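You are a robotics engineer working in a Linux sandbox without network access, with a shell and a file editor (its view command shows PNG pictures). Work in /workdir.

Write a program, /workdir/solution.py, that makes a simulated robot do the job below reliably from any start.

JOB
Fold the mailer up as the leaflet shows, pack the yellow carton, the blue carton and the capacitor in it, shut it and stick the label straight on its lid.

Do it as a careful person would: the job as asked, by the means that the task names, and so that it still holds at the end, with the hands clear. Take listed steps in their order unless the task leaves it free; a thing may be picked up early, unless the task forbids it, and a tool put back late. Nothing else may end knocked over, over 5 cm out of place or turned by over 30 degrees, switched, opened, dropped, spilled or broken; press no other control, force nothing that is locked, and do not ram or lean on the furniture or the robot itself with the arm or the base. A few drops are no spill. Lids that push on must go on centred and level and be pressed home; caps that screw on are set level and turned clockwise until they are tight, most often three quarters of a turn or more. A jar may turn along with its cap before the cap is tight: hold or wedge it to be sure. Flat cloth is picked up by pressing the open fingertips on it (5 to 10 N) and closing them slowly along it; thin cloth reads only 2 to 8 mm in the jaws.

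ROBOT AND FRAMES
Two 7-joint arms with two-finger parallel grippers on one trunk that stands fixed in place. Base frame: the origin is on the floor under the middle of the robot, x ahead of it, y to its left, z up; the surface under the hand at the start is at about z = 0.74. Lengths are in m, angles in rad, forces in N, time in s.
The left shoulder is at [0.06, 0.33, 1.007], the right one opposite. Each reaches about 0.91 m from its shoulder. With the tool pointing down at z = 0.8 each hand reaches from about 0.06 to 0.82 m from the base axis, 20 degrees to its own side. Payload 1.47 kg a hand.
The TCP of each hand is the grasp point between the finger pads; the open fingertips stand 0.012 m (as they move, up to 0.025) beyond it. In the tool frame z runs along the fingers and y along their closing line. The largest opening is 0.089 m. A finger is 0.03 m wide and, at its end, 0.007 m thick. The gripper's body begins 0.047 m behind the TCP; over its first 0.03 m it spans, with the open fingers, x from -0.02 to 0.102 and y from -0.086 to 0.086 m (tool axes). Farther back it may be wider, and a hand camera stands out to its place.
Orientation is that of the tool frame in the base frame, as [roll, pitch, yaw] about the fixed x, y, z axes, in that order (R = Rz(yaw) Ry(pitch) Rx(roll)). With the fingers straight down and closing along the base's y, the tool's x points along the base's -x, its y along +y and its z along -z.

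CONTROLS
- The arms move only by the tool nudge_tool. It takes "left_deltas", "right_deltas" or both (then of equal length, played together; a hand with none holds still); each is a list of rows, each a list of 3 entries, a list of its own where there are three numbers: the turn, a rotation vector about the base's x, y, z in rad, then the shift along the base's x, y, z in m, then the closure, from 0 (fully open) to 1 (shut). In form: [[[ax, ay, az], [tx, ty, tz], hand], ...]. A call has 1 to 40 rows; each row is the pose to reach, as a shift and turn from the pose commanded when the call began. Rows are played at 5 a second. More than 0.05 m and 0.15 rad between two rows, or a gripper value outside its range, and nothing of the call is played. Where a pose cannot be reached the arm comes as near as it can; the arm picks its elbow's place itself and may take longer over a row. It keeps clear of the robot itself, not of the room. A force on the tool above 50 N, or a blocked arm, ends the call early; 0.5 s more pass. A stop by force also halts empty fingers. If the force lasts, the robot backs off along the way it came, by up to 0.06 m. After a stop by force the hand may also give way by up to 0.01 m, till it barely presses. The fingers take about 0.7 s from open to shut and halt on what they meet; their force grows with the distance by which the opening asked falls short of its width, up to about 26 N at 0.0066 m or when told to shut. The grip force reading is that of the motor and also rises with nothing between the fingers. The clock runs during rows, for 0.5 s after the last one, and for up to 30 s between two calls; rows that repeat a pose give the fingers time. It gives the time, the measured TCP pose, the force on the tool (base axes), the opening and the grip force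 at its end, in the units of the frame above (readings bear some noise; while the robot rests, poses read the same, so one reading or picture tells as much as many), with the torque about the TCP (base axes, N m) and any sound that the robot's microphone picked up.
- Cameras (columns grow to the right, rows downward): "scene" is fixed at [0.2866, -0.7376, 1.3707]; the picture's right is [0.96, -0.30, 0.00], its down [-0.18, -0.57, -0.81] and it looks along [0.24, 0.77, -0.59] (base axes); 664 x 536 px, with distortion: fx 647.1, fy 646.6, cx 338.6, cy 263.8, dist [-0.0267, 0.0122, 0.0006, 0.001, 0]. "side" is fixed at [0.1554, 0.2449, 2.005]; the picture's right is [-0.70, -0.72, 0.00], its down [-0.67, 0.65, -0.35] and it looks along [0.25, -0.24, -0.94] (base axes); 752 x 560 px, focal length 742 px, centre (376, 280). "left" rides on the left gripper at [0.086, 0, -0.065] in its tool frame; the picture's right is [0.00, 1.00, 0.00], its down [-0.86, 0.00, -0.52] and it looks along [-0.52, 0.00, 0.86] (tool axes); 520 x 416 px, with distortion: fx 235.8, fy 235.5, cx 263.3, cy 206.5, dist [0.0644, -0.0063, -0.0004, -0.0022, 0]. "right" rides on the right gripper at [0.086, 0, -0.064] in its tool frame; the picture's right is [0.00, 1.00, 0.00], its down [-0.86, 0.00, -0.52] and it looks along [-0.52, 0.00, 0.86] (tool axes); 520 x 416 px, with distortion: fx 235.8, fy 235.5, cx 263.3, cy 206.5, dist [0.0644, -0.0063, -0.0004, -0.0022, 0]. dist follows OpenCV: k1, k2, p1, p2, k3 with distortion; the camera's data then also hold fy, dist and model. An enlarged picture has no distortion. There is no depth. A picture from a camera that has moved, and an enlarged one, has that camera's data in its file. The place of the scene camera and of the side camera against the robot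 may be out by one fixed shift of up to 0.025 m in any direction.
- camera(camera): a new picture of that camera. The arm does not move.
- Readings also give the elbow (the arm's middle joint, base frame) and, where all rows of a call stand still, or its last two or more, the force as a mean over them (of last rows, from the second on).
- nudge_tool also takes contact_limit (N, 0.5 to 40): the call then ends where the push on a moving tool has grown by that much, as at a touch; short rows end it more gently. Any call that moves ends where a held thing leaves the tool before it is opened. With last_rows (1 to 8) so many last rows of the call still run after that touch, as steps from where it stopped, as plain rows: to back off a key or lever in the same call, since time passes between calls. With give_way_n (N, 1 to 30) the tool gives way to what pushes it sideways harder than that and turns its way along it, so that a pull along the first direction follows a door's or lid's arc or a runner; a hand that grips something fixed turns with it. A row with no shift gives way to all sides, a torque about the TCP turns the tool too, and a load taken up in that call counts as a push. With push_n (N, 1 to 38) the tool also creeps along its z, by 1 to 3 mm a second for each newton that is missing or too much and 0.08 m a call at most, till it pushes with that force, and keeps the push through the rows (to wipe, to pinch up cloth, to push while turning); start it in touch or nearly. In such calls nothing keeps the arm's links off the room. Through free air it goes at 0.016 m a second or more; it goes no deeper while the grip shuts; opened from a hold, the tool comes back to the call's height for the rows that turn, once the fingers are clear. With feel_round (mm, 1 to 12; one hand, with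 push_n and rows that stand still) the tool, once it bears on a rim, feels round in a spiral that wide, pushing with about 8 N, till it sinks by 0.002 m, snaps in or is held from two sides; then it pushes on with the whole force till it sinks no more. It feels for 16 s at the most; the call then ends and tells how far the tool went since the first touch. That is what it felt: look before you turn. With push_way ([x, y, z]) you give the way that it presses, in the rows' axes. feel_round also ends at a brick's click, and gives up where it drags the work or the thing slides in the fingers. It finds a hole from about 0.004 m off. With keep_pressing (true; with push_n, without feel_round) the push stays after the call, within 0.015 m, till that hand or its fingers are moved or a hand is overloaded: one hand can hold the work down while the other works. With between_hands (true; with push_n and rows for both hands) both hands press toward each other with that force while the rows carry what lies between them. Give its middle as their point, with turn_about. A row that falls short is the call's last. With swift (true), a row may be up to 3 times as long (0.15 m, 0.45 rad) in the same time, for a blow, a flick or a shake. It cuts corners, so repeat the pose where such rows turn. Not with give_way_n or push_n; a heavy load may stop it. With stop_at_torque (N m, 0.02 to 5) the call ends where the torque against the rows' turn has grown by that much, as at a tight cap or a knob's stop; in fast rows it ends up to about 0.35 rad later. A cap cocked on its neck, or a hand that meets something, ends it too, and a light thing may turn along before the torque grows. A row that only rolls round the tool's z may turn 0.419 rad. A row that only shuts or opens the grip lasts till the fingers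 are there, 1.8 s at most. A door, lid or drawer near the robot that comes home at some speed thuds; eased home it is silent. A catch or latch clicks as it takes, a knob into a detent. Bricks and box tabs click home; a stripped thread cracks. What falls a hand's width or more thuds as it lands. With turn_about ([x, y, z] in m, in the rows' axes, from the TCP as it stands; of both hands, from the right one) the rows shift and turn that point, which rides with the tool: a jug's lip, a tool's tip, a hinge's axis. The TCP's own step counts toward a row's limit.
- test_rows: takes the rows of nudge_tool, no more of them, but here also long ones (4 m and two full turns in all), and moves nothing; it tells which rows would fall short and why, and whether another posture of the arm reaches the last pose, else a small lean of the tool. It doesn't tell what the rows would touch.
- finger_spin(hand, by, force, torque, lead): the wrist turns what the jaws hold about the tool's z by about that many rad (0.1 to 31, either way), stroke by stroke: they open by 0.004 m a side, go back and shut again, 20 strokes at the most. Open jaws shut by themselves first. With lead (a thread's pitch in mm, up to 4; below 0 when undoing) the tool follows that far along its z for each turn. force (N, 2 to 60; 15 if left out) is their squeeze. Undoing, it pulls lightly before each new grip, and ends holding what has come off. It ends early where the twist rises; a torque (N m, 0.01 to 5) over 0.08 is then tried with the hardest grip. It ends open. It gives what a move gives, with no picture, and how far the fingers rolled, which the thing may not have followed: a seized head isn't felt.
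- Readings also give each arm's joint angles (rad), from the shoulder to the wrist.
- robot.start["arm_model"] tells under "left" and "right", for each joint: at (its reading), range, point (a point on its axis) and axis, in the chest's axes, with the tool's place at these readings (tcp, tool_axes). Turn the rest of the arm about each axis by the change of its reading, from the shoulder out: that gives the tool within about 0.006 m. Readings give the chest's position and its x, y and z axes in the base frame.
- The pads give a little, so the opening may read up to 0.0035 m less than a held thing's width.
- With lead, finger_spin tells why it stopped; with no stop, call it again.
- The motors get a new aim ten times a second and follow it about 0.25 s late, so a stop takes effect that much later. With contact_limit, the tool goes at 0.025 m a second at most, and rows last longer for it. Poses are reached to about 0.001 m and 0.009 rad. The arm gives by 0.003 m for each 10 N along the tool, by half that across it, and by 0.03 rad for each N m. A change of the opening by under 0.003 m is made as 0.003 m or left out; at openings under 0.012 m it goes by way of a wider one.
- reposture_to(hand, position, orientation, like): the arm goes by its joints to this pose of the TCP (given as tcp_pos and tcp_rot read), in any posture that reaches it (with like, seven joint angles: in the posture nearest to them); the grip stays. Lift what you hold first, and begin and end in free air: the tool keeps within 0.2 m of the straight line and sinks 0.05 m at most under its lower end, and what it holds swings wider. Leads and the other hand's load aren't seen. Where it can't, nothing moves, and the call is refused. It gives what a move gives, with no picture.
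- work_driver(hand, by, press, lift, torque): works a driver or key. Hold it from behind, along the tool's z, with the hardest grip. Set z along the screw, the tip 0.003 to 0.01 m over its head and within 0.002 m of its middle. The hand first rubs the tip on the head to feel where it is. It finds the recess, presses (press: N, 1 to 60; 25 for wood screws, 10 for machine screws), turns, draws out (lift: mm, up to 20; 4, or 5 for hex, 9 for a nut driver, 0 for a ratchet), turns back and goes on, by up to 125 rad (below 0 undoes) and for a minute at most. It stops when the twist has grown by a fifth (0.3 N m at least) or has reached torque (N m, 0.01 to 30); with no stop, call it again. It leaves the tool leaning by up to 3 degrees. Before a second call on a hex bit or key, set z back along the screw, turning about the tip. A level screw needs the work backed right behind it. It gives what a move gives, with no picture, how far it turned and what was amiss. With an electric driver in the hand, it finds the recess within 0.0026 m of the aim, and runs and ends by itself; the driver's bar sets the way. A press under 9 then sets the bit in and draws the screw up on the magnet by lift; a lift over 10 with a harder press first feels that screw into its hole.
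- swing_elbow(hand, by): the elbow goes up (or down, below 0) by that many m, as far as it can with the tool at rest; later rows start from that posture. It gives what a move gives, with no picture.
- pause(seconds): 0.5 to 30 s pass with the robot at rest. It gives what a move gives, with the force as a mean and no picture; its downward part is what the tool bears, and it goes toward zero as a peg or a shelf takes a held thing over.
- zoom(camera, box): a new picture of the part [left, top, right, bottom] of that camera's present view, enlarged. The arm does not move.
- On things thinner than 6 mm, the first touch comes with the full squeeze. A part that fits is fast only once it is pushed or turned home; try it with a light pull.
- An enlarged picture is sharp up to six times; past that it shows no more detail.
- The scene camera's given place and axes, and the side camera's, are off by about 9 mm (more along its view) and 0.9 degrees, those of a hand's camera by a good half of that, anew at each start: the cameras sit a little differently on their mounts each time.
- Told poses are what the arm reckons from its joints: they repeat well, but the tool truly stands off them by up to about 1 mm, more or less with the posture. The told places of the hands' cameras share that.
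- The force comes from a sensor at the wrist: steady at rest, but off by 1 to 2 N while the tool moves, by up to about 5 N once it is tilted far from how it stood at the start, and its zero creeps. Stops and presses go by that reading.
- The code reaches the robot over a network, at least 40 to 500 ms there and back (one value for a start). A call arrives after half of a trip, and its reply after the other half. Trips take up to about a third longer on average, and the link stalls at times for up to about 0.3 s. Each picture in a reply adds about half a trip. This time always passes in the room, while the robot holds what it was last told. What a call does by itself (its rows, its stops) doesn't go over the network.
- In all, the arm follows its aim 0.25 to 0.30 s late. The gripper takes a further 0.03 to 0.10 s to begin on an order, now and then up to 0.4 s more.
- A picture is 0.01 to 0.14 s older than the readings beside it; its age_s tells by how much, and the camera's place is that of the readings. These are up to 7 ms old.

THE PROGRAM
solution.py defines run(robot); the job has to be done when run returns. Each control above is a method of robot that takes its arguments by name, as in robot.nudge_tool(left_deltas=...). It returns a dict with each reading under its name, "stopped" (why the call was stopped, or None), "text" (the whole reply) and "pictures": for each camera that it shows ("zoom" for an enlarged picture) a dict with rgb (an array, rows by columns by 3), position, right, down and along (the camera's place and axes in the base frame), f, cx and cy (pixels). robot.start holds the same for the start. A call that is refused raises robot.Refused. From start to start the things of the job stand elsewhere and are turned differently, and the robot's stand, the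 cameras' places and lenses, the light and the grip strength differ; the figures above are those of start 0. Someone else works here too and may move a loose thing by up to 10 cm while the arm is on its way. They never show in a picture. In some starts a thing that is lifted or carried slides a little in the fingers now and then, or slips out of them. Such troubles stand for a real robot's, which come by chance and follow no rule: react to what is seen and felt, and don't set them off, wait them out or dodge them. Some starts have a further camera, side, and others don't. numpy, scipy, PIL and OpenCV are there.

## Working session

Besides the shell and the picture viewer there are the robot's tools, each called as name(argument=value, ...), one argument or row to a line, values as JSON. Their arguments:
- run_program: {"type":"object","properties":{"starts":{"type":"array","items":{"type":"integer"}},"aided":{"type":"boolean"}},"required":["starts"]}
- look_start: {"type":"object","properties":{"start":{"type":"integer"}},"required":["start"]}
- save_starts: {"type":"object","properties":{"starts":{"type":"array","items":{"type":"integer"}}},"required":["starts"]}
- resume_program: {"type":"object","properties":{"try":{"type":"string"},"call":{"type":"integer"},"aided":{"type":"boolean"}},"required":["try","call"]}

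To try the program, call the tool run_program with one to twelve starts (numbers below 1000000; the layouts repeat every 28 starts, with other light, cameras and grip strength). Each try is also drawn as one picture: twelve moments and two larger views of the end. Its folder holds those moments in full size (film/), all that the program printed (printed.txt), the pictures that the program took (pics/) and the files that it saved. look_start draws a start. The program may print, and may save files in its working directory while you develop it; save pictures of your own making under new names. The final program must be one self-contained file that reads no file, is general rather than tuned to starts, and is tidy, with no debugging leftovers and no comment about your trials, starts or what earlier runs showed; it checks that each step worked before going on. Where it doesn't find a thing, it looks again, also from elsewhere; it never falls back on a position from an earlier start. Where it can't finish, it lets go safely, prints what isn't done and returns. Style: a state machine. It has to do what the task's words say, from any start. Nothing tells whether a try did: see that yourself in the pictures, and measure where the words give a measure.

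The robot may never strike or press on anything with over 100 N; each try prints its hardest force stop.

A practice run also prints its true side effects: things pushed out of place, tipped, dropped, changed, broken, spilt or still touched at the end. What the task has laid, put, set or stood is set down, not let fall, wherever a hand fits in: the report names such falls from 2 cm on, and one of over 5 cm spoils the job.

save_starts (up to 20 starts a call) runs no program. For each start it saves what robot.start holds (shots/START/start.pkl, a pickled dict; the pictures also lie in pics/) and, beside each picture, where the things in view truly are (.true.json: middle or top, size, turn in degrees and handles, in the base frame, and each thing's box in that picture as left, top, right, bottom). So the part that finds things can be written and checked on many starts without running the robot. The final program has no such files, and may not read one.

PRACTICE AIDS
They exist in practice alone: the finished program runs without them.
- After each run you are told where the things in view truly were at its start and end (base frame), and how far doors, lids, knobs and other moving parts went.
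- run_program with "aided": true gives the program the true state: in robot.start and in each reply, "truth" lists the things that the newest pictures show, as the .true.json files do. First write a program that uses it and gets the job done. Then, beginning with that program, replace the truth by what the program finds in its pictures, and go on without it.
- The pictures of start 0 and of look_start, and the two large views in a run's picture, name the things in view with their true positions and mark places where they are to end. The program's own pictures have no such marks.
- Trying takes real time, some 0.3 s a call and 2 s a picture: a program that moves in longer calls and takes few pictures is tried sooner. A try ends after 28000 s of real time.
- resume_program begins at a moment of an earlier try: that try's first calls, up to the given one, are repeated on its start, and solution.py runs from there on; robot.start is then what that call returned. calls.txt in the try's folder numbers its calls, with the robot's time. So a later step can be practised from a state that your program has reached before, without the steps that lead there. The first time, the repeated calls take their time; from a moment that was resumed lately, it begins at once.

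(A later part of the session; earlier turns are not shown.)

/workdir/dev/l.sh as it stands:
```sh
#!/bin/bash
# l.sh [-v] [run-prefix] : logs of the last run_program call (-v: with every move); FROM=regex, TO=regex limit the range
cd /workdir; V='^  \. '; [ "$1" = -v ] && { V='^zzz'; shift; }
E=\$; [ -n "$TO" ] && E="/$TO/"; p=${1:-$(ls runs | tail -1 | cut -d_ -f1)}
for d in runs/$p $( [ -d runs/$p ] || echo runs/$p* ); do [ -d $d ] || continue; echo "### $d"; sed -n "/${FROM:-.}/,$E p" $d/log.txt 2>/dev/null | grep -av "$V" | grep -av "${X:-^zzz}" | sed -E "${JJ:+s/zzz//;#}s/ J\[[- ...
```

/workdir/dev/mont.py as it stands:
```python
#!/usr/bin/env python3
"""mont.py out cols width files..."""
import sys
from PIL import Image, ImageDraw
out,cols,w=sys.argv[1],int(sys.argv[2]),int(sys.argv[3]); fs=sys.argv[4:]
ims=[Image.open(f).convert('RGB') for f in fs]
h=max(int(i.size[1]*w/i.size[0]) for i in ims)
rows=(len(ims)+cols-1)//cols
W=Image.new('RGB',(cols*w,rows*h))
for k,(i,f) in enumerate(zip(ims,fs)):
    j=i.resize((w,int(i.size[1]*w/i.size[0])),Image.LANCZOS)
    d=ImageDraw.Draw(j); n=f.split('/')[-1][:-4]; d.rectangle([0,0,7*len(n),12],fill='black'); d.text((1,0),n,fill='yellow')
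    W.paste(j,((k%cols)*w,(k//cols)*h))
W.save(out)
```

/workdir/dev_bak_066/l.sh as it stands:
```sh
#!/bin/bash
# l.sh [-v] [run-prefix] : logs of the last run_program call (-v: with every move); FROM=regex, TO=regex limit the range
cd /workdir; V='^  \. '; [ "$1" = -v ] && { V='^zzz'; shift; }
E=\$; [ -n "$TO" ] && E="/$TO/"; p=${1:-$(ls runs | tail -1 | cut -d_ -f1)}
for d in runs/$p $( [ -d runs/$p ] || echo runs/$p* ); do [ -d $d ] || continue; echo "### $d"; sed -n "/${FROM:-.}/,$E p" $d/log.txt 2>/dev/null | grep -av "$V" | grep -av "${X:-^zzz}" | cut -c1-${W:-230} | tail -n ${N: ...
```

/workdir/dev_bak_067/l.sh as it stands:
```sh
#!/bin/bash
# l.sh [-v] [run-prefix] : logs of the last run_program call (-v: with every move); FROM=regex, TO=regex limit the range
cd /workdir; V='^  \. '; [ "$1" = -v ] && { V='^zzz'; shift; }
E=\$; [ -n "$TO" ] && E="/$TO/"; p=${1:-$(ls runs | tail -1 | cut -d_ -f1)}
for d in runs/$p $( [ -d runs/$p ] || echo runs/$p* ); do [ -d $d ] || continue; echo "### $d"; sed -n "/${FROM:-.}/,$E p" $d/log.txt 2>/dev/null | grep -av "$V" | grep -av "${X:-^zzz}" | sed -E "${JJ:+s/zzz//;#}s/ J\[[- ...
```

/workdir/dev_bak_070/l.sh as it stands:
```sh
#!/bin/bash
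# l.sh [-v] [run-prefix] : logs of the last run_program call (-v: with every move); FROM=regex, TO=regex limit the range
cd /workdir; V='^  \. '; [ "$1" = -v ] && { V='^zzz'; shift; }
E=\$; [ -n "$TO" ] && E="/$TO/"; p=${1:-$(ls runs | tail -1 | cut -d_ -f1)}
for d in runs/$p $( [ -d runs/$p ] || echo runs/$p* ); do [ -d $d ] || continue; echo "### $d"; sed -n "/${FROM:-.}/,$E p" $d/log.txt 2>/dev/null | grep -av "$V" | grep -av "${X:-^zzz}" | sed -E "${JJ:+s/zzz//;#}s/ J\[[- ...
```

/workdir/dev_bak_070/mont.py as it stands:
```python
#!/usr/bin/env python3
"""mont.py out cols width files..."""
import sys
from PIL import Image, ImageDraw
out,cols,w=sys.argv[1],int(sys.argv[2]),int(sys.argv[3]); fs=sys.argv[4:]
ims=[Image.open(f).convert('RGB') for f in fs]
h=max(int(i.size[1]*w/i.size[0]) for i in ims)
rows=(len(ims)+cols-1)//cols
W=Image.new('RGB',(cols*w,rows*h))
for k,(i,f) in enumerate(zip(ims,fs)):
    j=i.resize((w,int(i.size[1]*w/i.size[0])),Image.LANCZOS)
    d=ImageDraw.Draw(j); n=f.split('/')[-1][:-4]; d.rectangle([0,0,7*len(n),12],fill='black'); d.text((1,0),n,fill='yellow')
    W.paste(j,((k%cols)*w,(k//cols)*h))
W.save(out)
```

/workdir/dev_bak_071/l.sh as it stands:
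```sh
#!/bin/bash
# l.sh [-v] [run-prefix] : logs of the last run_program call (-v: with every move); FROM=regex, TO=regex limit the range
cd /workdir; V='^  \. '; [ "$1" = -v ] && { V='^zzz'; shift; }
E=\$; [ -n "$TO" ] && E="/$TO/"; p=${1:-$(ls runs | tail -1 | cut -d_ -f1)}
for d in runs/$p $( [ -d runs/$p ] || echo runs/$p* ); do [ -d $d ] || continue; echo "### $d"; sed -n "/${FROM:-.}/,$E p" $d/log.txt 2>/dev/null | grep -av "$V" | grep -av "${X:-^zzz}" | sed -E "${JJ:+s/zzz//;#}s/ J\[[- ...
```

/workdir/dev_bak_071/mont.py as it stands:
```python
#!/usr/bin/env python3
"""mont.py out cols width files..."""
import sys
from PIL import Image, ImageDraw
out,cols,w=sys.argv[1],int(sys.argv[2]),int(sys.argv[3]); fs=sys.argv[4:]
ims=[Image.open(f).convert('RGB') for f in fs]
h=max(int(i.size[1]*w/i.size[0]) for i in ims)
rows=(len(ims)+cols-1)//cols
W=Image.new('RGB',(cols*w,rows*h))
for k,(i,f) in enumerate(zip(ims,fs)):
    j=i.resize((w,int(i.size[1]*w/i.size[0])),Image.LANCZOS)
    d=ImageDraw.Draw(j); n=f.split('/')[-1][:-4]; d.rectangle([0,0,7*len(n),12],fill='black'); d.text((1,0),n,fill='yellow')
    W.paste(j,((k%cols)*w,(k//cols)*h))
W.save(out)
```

```bash
cd /workdir
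FROM='== peel' TO='^!!' N=40 W=250 JJ=1 X='rest\|rise' dev/l.sh -v 078_start57 | cut -c1-230; FROM='== peel' TO='^!!' N=40 W=230 JJ=1 dev/l.sh -v 078_start67
```

```text
### runs/078_start57
  . repo 367 r 0 [44,-21,-25,126,-9,73,75] [19,-19,-3,126,-1,72,-95] 4.3s
  . 369 t905 peel_label r [255.4,134,100] [0.2,-1.2,0.8] g30.0 J[-55,54,54,146,-12,-55,-135] | LAB [222.8,201.1,76] yaw26 tilt 0 
  . 370 t907 peel_label r [233.7,180,79.2] [0.3,-1.1,0.9] g30.0 J[-47,60,52,135,-10,-52,-136] | LAB [222.8,201.1,76] yaw26 tilt 0 
  . 371 t910 peel_label r [233.2,182.2,78] [0,-1.7,1.6] g0.4 J[-46,60,51,134,-10,-52,-136] | LAB [224,198.1,82] yaw26 tilt 48 
  . 372 t915 peel_label r [233.1,182.1,135.5] [-0.2,-1.2,0.4] g0.4 J[-50,50,57,138,-5,-47,-133] | LAB [224,198.1,123] yaw26 tilt 46 
  . 373 t916 peel_label r [232.7,181.7,185.2] [0.4,-1.6,0.4] g0.4 J[-55,41,64,139,-2,-42,-129] | LAB [224.1,197.2,173] yaw26 tilt 47 
== stick call 373 t916 real1184 J [61,-25,-39,125,-15,75,119] [-55,41,64,139,-2,-42,-129]
  . 375 t920 stick_label r [19.9,-22.9,147] [0.1,-1.1,-0.3] g0.4 J[27,46,44,124,67,-88,-120] | LAB [18.7,-4.1,135] yaw1 tilt 46 
  . 376 t924 stick_label r [19.3,-21.6,86.4] [6.8,-6.3,27.8] g0.4 J[46,49,22,122,68,-81,-106] | LAB [18.3,-0.1,78] yaw1 tilt 25 
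  . 377 t927 view_from l [62.9,-9.3,197.7] [-1.7,0.2,-0.6] g0.0 J[66,42,-32,63,5,92,125] | lid=80 
  laid 378 sup 0.85 [-3.2,1.2,-1.7,25.6] true [-1.7,0.9,0.6]
  . 380 t934 pin l [19.5,20.1,68.7] [-3.4,-1.8,7.7] g0.0 J[65,36,-34,97,24,55,107] | tuck=97 Rw=97 
  . 381 t937 bear l [19.4,20.1,68.6] [-1.4,1.8,6.4] g0.0 J[65,36,-34,97,24,55,107] | 
  . 382 t938 stick_label l [19.3,20,68.6] [-1.4,1.3,6.5] g0.0 J[65,36,-34,97,24,55,107] r [18.6,-20.7,84] [1,-1.4,16.1] g10.8 J[45,49,22,122,68,-80,-107] | LAB [17.4,-1.2,77] yaw1 tilt 39 
  . 383 t941 stick_label l [17.9,18.1,64.5] [-2.4,-1.6,5.8] g0.0 J[65,36,-34,98,24,55,107] r [19.5,-44.7,84.1] [0.2,6.4,12.9] g9.6 J[50,48,20,125,72,-80,-104] | Rw=100 M [-0.2,-21.7,0.6] LAB [18.1,-22.2,78] yaw1 tilt 26 
  . 384 t944 stick_label l [17.2,20,62.5] [-3,1,7.6] g0.0 J[65,36,-34,98,24,54,107] r [19.4,-23.2,70.5] [0.7,-4.9,3.5] g0.4 J[49,50,18,122,69,-77,-105] | lid=92 tuck=88 Rw=94 M [0.6,-19.6,0.6] LAB [18.3,-0.1,64] yaw1 tilt 10 
  . 385 t946 bear l [17.6,19.5,62.3] [-3,0.6,6.6] g0.0 J[65,36,-34,98,24,54,107] r [19.5,-23.9,69.3] [-0.8,-4.4,5.6] g0.4 J[49,50,18,122,69,-78,-104] | M [0.6,-19.6,0.6] 
  . 386 t948 ease l [19.4,19.9,62.9] [-1.5,0.9,-0.2] g0.0 J[64,36,-34,97,24,55,107] r [19.6,-23.8,69.2] [0.1,-4.8,6.2] g0.4 J[49,50,18,123,69,-77,-104] | M [0.6,-18.6,0.6] 
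  . 387 t949 back_out l [19.9,20.3,108.2] [-1.6,0.9,-1] g0.0 J[65,32,-35,95,21,60,109] r [19.6,-23.7,69.2] [-0.1,-4.4,6.2] g0.4 J[49,50,18,123,69,-77,-104] | M [0.6,-18.6,0.6] 
  . 390 t955 ease r [20.3,-22,70.1] [0.2,-1.1,0.2] g0.4 J[49,49,18,123,69,-77,-105] | M [0.5,-17.6,0.6] 
  . 391 t958 stick_label r [19.5,-121.8,212.7] [0.5,-1,0] g0.4 J[54,25,30,130,91,-80,-119] | Ltop=92 M [0.5,-17.6,0.6] LAB [17.5,-101.5,200] yaw1 tilt 46 
  . repo 392 r 0 [54,25,30,130,91,-80,-119] [54,25,30,130,91,-80,-119] 0.0s
== smooth call 392 t958 real1280 J [63,-26,-40,126,-17,75,116] [54,25,30,130,91,-80,-119]
  * 393 t962 view_from l [-218.8,-101.6,260.4] [-1.1,1,-0.5] g0.0 J[63,-26,-40,126,-17,75,116] r [183.4,-79.9,247.8] [1.1,-0.3,0.1] g0.4 J[144,-59,-66,119,111,-95,-175] | M [0.5,-17.6,0.6] right hand : row 7 (row 7: joint 6, 7 at 
  * 394 t964 view_from l [-218.8,-101.6,260.4] [-1.3,1,-0.2] g0.0 J[63,-26,-40,126,-17,75,116] r [183.9,-80.6,246.9] [1,-0.2,0] g0.4 J[144,-59,-66,119,111,-95,-175] | M [0.5,-17.6,0.6] right hand : row 1 (row 1: joint 6, 7 at its 
  * 395 t965 view_from l [-218.8,-101.6,260.4] [-1.2,0.9,-0.3] g0.0 J[63,-26,-40,126,-17,75,116] r [184.9,-80.2,246.8] [0.7,-0.2,0] g0.4 J[144,-59,-66,118,112,-95,-175] | M [0.5,-17.6,0.6] right hand : row 1 (row 1: joint 6, 7 at 
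  * 396 t966 view_from l [-218.8,-101.6,260.4] [-1.3,0.6,-0.3] g0.0 J[63,-26,-40,126,-17,75,116] r [185.6,-81.3,246.9] [0.7,-0.2,0] g0.4 J[144,-59,-66,119,112,-95,-175] | M [0.5,-17.6,0.6] right hand : row 1 (row 1: joint 6, 7 at 
  * 397 t967 view_from l [-218.8,-101.6,260.4] [-1.3,1,-0.3] g0.0 J[63,-26,-40,126,-17,75,116] r [186.2,-80.7,246.7] [0.6,-0.4,-0.2] g0.4 J[144,-59,-66,119,112,-95,-175] | M [0.5,-17.6,0.6] right hand : row 1 (row 1: joint 6, 7 at
  * 398 t968 view_from l [-218.8,-101.6,260.4] [-0.9,1.2,-0.5] g0.0 J[63,-26,-40,126,-17,75,116] r [186.5,-81.6,245.6] [0.7,-0.4,-0.1] g0.4 J[144,-59,-66,118,112,-95,-175] | M [0.5,-17.6,0.6] right hand : row 1 (row 1: joint 6, 7 
  * 399 t969 view_from l [-218.8,-101.6,260.4] [-1.2,0.9,-0.5] g0.0 J[63,-26,-40,126,-17,75,116] r [188.2,-81.8,245.8] [0.8,-0.5,-0.2] g0.4 J[143,-59,-66,119,112,-95,-175] | M [0.5,-17.6,0.6] right hand : row 1 (row 1: joint 6, 7 
  * 400 t970 view_from l [-218.8,-101.6,260.4] [-1.1,1,-0.5] g0.0 J[63,-26,-40,126,-17,75,116] r [188,-81.8,245.6] [0.7,-0.2,-0.1] g0.4 J[144,-59,-66,119,112,-95,-175] | M [0.5,-17.6,0.6] right hand : row 1 (row 1: joint 6, 7 at i
  * 401 t971 view_from l [-218.8,-101.6,260.4] [-1.3,1,-0.7] g0.0 J[63,-26,-40,126,-17,75,116] r [188.1,-81.8,245.7] [0.9,-0.3,-0.3] g0.4 J[144,-59,-66,119,112,-95,-175] | M [0.5,-17.6,0.6] right hand : row 1 (row 1: joint 6, 7 at
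  * 402 t972 view_from l [-218.9,-101.6,260.4] [-1.3,1.1,-0.6] g0.0 J[63,-26,-40,126,-17,75,116] r [188.9,-82.8,245.4] [0.5,-0.2,0.1] g0.4 J[143,-59,-65,119,112,-95,-175] | M [0.5,-17.6,0.6] right hand : row 1 (row 1: joint 6, 7 a
  * 403 t973 view_from l [-218.8,-101.6,260.4] [-1.1,1.2,-0.6] g0.0 J[63,-26,-40,126,-17,75,116] r [190,-82.3,245.3] [1,-0.3,0] g0.4 J[143,-60,-66,118,113,-95,-175] | M [0.5,-17.6,0.6] right hand : row 1 (row 1: joint 6, 7 at its 
  * 404 t974 view_from l [-218.8,-101.6,260.4] [-1.1,1.1,-0.5] g0.0 J[63,-26,-40,126,-17,75,116] r [190.4,-83.3,244.5] [1,-0.4,-0.3] g0.4 J[143,-60,-66,119,113,-95,-175] | M [0.5,-17.6,0.6] right hand : row 1 (row 1: joint 6, 7 at
  * 405 t975 view_from l [-218.8,-101.6,260.4] [-1.1,1,-0.4] g0.0 J[63,-26,-40,126,-17,75,116] r [190.4,-83.2,244.5] [1.1,-0.4,-0.1] g0.4 J[143,-60,-66,119,113,-95,-175] | M [0.5,-17.6,0.6] right hand : row 1 (row 1: joint 6, 7 at
  * 406 t976 view_from l [-218.9,-101.4,260.3] [-1.2,1.2,-0.3] g0.0 J[63,-26,-40,126,-17,75,116] r [191.7,-83.7,244.5] [0.6,-0.5,-0.1] g0.4 J[143,-60,-65,119,113,-95,-175] | M [0.5,-17.6,0.6] right hand : row 1 (row 1: joint 6, 7 
  * 407 t977 view_from l [-219,-101.4,260.3] [-1,1.2,-0.4] g0.0 J[63,-26,-40,126,-17,75,116] r [191.8,-83.7,244.5] [0.8,-0.6,-0.2] g0.4 J[143,-60,-65,119,113,-95,-175] | M [0.5,-17.6,0.6] right hand : row 1 (row 1: joint 6, 7 at i
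  * 408 t978 view_from l [-219,-101.4,260.3] [-1.4,1.2,-0.3] g0.0 J[63,-26,-40,126,-17,75,116] r [191.8,-83.7,244.5] [0.8,-0.6,-0.3] g0.4 J[143,-60,-65,119,113,-95,-175] | M [0.5,-17.6,0.6] right hand : row 1 (row 1: joint 6, 7 at
!! smooth: right hand out of reach, approached as far as the arm can: row 1 (row 1: joint 6, 7 at its end (1 is at the shoulder); short by 0.015 m and 0.07 rad)
19:56:05
### runs/078_start67
== peel call 449 t1176 real1519 J [-66,-28,49,128,45,69,61] [42,16,-1,95,10,49,120]
  . 450 t1181 view_from l [-215.4,-112.6,260.1] [-0.2,-0.3,-0.6] g0.0 J[-73,-32,45,127,23,78,58] r [397.3,-93.1,181.3] [1.2,-0,-0.1] g88.8 J[30,-18,-3,147,-27,36,90] | 
  item 451 labe sup 1.00 err [0.5,-0.2,-0.4]
  . 452 t1184 rest l [-215.5,-112.5,260.1] [-0.1,-0.2,-0.5] g0.0 J[-73,-32,45,127,23,78,58] r [242.3,-79.2,259.8] [1.1,0.1,0] g0.0 J[37,6,1,101,0,73,81] | 
  . repo 453 r 0 [37,6,1,101,0,73,81] [32,6,6,101,-1,74,-29] 3.4s
  reach 454 find_posture 1 right hand : row 14 (row 14: the arm would meet the other arm; short by 0.037 m and 0.0 rad; no clear posture reaches the last pose from here; it does with the tool turned by [0.07, 0.192, 0.175] rad 
  reach 455 find_posture 1 right hand : row 14 (row 14: the arm would meet the other arm; short by 0.037 m and 0.0 rad; no clear posture reaches the last pose from here; it does with the tool turned by [0.07, 0.192, 0.175] rad 
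  reach 456 find_posture 1 right hand : row 14 (row 14: the arm would meet the other arm; short by 0.037 m and 0.0 rad; no clear posture reaches the last pose from here; it does with the tool turned by [0.07, 0.192, 0.175] rad 
  reach 457 find_posture 1 right hand : row 14 (row 14: the arm would meet the other arm; short by 0.037 m and 0.0 rad; no clear posture reaches the last pose from here; it does with the tool turned by [0.07, 0.192, 0.175] rad 
  reach 458 find_posture 1 right hand : row 14 (row 14: the arm would meet the other arm; short by 0.037 m and 0.0 rad; no clear posture reaches the last pose from here; it does with the tool turned by [0.07, 0.192, 0.175] rad 
  . repo 459 r 1 [32,6,6,101,-1,74,-29] [67,7,-31,101,4,74,-32] 3.9s
  reach 460 find_posture 1 right hand : row 14 (row 14: the arm would meet the other arm; short by 0.037 m and 0.0 rad; no clear posture reaches the last pose from here; it does with the tool turned by [0.07, 0.192, 0.175] rad 
  reach 461 find_posture 1 right hand : row 14 (row 14: the arm would meet the other arm; short by 0.037 m and 0.0 rad; no clear posture reaches the last pose from here; it does with the tool turned by [0.07, 0.192, 0.175] rad 
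  reach 462 find_posture 1 right hand : row 14 (row 14: the arm would meet the other arm; short by 0.037 m and 0.0 rad; no clear posture reaches the last pose from here; it does with the tool turned by [0.07, 0.192, 0.175] rad 
  reach 463 find_posture 1 right hand : row 14 (row 14: the arm would meet the other arm; short by 0.037 m and 0.0 rad; no clear posture reaches the last pose from here; it does with the tool turned by [0.07, 0.192, 0.175] rad 
  reach 464 find_posture 1 right hand : row 14 (row 14: the arm would meet the other arm; short by 0.037 m and 0.0 rad; no clear posture reaches the last pose from here; it does with the tool turned by [0.07, 0.192, 0.175] rad 
  . repo 465 r -1 [67,7,-31,101,4,74,-32] [-72,-29,93,99,30,81,-51] 6.0s
  reach 466 find_posture 1 right hand : row 14 (row 14: the arm would meet the other arm; short by 0.034 m and 0.0 rad; no clear posture reaches the last pose from here; it does with the tool turned by [-0.017, 0.262, 0.0] rad 
  reach 467 find_posture 1 right hand : row 14 (row 14: the arm would meet the other arm; short by 0.035 m and 0.0 rad; no clear posture reaches the last pose from here; it does with the tool turned by [-0.017, 0.262, 0.0] rad 
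  reach 468 find_posture 1 right hand : row 14 (row 14: the arm would meet the other arm; short by 0.032 m and 0.0 rad; no clear posture reaches the last pose from here; it does with the tool turned by [-0.017, 0.262, 0.0] rad 
  reach 469 find_posture 1 right hand : row 14 (row 14: the arm would meet the other arm; short by 0.032 m and 0.0 rad; no clear posture reaches the last pose from here; it does with the tool turned by [-0.017, 0.262, 0.0] rad 
  reach 470 find_posture 1 right hand : row 14 (row 14: the arm would meet the other arm; short by 0.032 m and 0.0 rad; no clear posture reaches the last pose from here; it does with the tool turned by [-0.017, 0.262, 0.0] rad 
  . repo 471 r 0 [-72,-29,93,99,30,81,-51] [35,6,3,100,0,74,-30] 5.5s
  . 473 t1207 peel_label r [390.3,-106,99.5] [1.2,-0.7,-0.6] g29.9 J[23,5,32,154,-94,68,67] | LAB [421.1,-36.3,76] yaw-24 tilt 0 
  . 474 t1209 peel_label r [412,-59.2,79.9] [1.3,-0.8,-1.1] g29.9 J[19,12,26,150,-106,67,69] | LAB [421.1,-36.3,76] yaw-24 tilt 0 
  . 475 t1212 peel_label r [412.5,-57.2,77.9] [1.1,-0.9,-0] g0.5 J[19,13,26,150,-106,67,69] | LAB [419,-39.3,82] yaw-24 tilt 48 
  . 476 t1217 peel_label r [412.9,-57.1,135.8] [1.2,-0.7,-0.8] g0.5 J[18,-0,26,152,-100,60,60] | LAB [419,-39.3,123] yaw-24 tilt 46 
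  . 477 t1218 peel_label r [412.3,-57.7,185.8] [1.4,-0.7,-1.1] g0.5 J[18,-11,25,153,-93,54,50] | LAB [419,-40.3,173] yaw-24 tilt 46 
== stick call 477 t1218 real1568 J [-73,-32,45,127,23,78,58] [18,-11,25,153,-93,54,50]
  reach 478 stick_label 1 right hand : row 4 (row 4: the arm would meet the other arm; short by 0.036 m and 0.0 rad; no clear posture reaches the last pose from here; it does with the tool turned by [0.07, 0.192, 0.175] rad ab
  . repo 479 r 0 [18,-11,25,153,-93,54,50] [31,6,7,101,-0,74,-53] 3.7s
  reach 480 find_posture 1 right hand : row 4 (row 4: the arm would meet the other arm; short by 0.04 m and 0.0 rad; no clear posture reaches the last pose from here; it does with the tool turned by [0.07, 0.192, 0.175] rad abo
  . repo 481 r 1 [31,6,7,101,-0,74,-53] [31,6,7,101,-0,74,-53] 0.0s
  reach 482 find_posture 1 right hand : row 4 (row 4: the arm would meet the other arm; short by 0.04 m and 0.0 rad; no clear posture reaches the last pose from here; it does with the tool turned by [0.07, 0.192, 0.175] rad abo
  . repo 483 r -1 [31,6,7,101,-0,74,-53] [19,6,21,100,-3,74,-52] 2.9s
  reach 484 find_posture 1 right hand : row 4 (row 4: the arm would meet the other arm; short by 0.032 m and 0.0 rad; no clear posture reaches the last pose from here; it does with the tool turned by [0.07, 0.192, 0.175] rad ab
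!! stick: no posture of the arm reaches the label's places
19:56:05
```

```bash
cd /workdir; FROM='== capacitor' TO='^!!' N=30 W=200 dev/l.sh 078_start60 | head -20; ls runs/078_start60/d0[23]*item* | sed -n 1,12p
```

```text
### runs/078_start60
  item 480 capa sup 0.63 err [0.3,1.2,-0.4]
  item 485 capa sup 0.32 err [0.1,0.5,-0.1]
  item 490 capa sup 0.63 err [0.2,2.1,-0]
!! capacitor: the capacitor is not where it is expected
== capacitor call 492 t1044 real1202 J [22,-25,-7,132,-3,73,106] [32,-23,-11,130,-5,73,114]
  look 495 lr sup 1.00 err [-0.1,0.4,-0] moved [0.2,-0.1,0.1]
  item 501 capa sup 0.31 err [0.1,0.9,-0.3]
  item 506 capa sup 0.57 err [0.3,1.6,-0.3]
  item 511 capa sup 0.33 err [0.5,0.5,-0.2]
  item 516 capa sup 0.63 err [-0,2.3,0.4]
  item 521 capa sup 0.32 err [0.3,0.8,-0.1]
  item 526 capa sup 0.67 err [-0.2,2.1,0]
  item 531 capa sup 0.32 err [0.5,0.4,-0.2]
  item 536 capa sup 0.60 err [0.1,1.5,-0.2]
  item 541 capa sup 0.34 err [0.3,0.4,-0.2]
  item 546 capa sup 0.60 err [0,1.7,-0.4]
!! capacitor: the capacitor is not where it is expected
== capacitor call 548 t1156 real1299 J [22,-25,-7,132,-3,74,106] [32,-23,-10,130,-4,73,114]
  look 551 lr sup 1.00 err [-0.2,0.5,-0.1] moved [-0.1,0.1,-0.1]
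runs/078_start60/d0233_item.pkl
runs/078_start60/d0250_item.pkl
runs/078_start60/d0255_item.pkl
runs/078_start60/d0272_item.pkl
runs/078_start60/d0277_item.pkl
runs/078_start60/d0282_item.pkl
runs/078_start60/d0287_item.pkl
runs/078_start60/d0292_item.pkl
runs/078_start60/d0297_item.pkl
runs/078_start60/d0302_item.pkl
runs/078_start60/d0307_item.pkl
runs/078_start60/d0312_item.pkl
```

```bash
cd /workdir; cat dev/show.py | head -40; python3 dev/show.py runs/078_start60/d0272_item.pkl; cp v/show.png v/a.png; python3 dev/show.py runs/078_start60/d0272_item.pkl t; cp v/show.png v/b.png; python3 dev/mont.py v/m.png 2 640 v/a.png v/b.png
```

```text
exec(open('/workdir/dev/offline.py').read().split("if __name__")[0])
def draw(views, solids_list, out, tint=None):
    ims=[]
    for v,(shot,jpg,*_) in views:
        im=cv2.cvtColor(cv2.imdecode(jpg,1),cv2.COLOR_RGB2BGR)
        im=(im*(0.6+0.4*v.seen[...,None])).astype(np.uint8)
        for solids,col in zip(solids_list,((0,255,0),(0,0,255),(255,0,0))):
            m=paint([v.project(s) for s in solids],v.shape)
            cv2.drawContours(im,cv2.findContours(m,cv2.RETR_LIST,cv2.CHAIN_APPROX_NONE)[0],-1,col,1)
        ims.append(cv2.resize(im,(520,int(520*im.shape[0]/im.shape[1]))))
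        if tint: ims.append(cv2.resize(cv2.cvtColor((255*v.tint(tint)).astype(np.uint8),cv2.COLOR_GRAY2BGR),ims[-1].shape[1::-1]))
    H=max(i.shape[0] for i in ims); ims=[np.pad(i,((0,H-i.shape[0]),(0,0),(0,0))) for i in ims]
    if len(ims)>2: ims=[np.vstack(ims[k:k+2]) for k in range(0,len(ims)-1,2)]
    cv2.imwrite(out,np.hstack(ims))
NAMES = {'front wall': 'front', 'back wall': 'back', 'tuck flap': 'tuck', 'outer wall': 'outer', 'wall top': 'top', 'inner wall': 'inner', 'lid wing': 'wing'}
def true_name(n):
    n = n[7:]
    for k, v in NAMES.items(): n = n.replace(k, v)
    return n
def true_mailer(T,base={}):
    t=T['mailer']; return Mailer(Frame(1000*t['centre'][0],1000*t['centre'][1],t['yaw']),{**base,**{true_name(n):x['now'] for n,x in T.items() if 'now' in x}})
if __name__=='__main__':
    f=sys.argv[1]; f=f if f[0]=='/' else '/workdir/'+f
    D=pickle.load(open(f,'rb')); V=views_of(D['views'])
    if 'mailer' in os.path.basename(f):
        m,fit=fit_mailer(V,Mailer(Frame(*D['frame']),D['angles']),min(D['slack'],30.),D['creases'])
        print(np.round(frame_values(m.frame),1),fit.support,{k:round(m.angles[k]) for k in D['creases']})
        draw(list(zip(V,D['views'])),[m.solids()]+([true_mailer(D['T'],D['angles']).solids()] if 'mailer' in D['T'] else []),'/workdir/v/show.png',len(sys.argv)>2 and 'mailer')
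    else:
        it,fit=fit_item(V,D['name'],Item(Frame(*D['frame']),D['size']),D['slack']); print(np.round(frame_values(it.frame),1),fit.support,D['T'].get(D['name']))
        draw(list(zip(V,D['views'])),[it.solids(),Item(Frame(*D['frame']),D['size']).solids()],'/workdir/v/show.png',len(sys.argv)>2 and D['name'])
[484.2 -29.3  -2.4] 0.74 {'name': 'blue carton', 'centre': [0.484, -0.03, 0.751], 'size': [0.04, 0.04, 0.017], 'yaw': 178.0, 'tilt': 0, 'foot_top_z': [0.743, 0.76]}
[484.2 -29.3  -2.4] 0.74 {'name': 'blue carton', 'centre': [0.484, -0.03, 0.751], 'size': [0.04, 0.04, 0.017], 'yaw': 178.0, 'tilt': 0, 'foot_top_z': [0.743, 0.76]}
```

View /workdir/v/m.png

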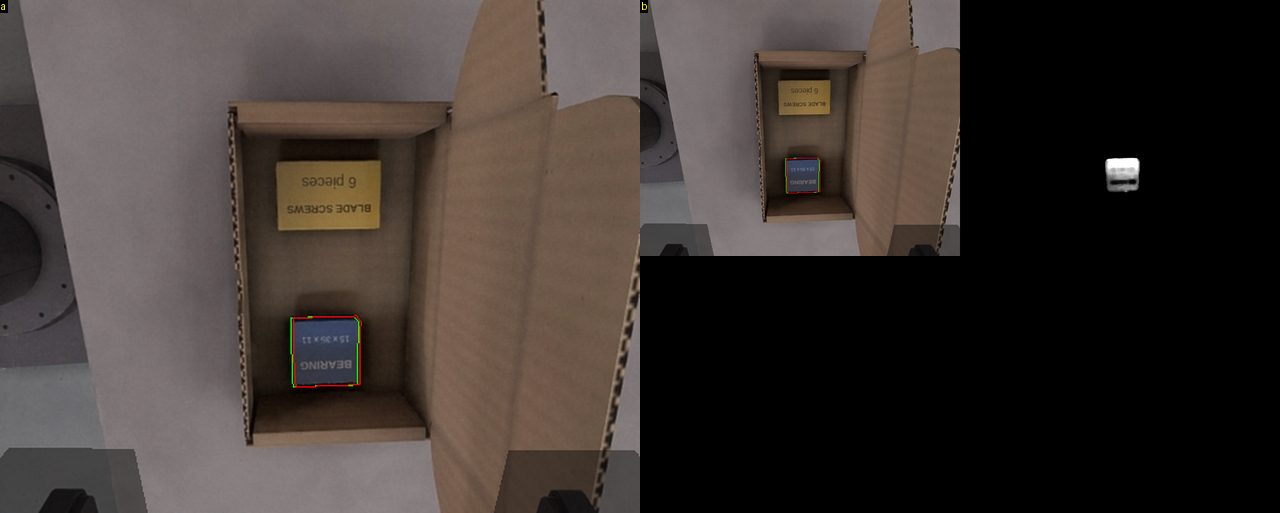

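```bash
cd /workdir; ls; wc -l dev/*.py
```

```text
dev
dev_bak_066
dev_bak_067
dev_bak_070
dev_bak_071
pics
runs
shots
solution.py
start0
v
    13 dev/build.py
    20 dev/clear.py
    89 dev/dbg.py
   474 dev/exp_back.py
   422 dev/exp_ears.py
   556 dev/exp_label.py
   558 dev/exp_lid.py
   418 dev/exp_walls.py
   166 dev/folds.py
   147 dev/harness.py
   803 dev/job.py
    17 dev/joints.py
    37 dev/kin.py
    33 dev/lib0.py
   108 dev/lib1.py
    32 dev/margins.py
   111 dev/model.py
    14 dev/mont.py
   296 dev/motion.py
    22 dev/offline.py
    26 dev/ops.py
     7 dev/pics.py
     6 dev/places.py
   214 dev/plan.py
    25 dev/regress.py
    31 dev/show.py
   187 dev/steps.py
    18 dev/vis.py
   373 dev/vision.py
  5223 total
```

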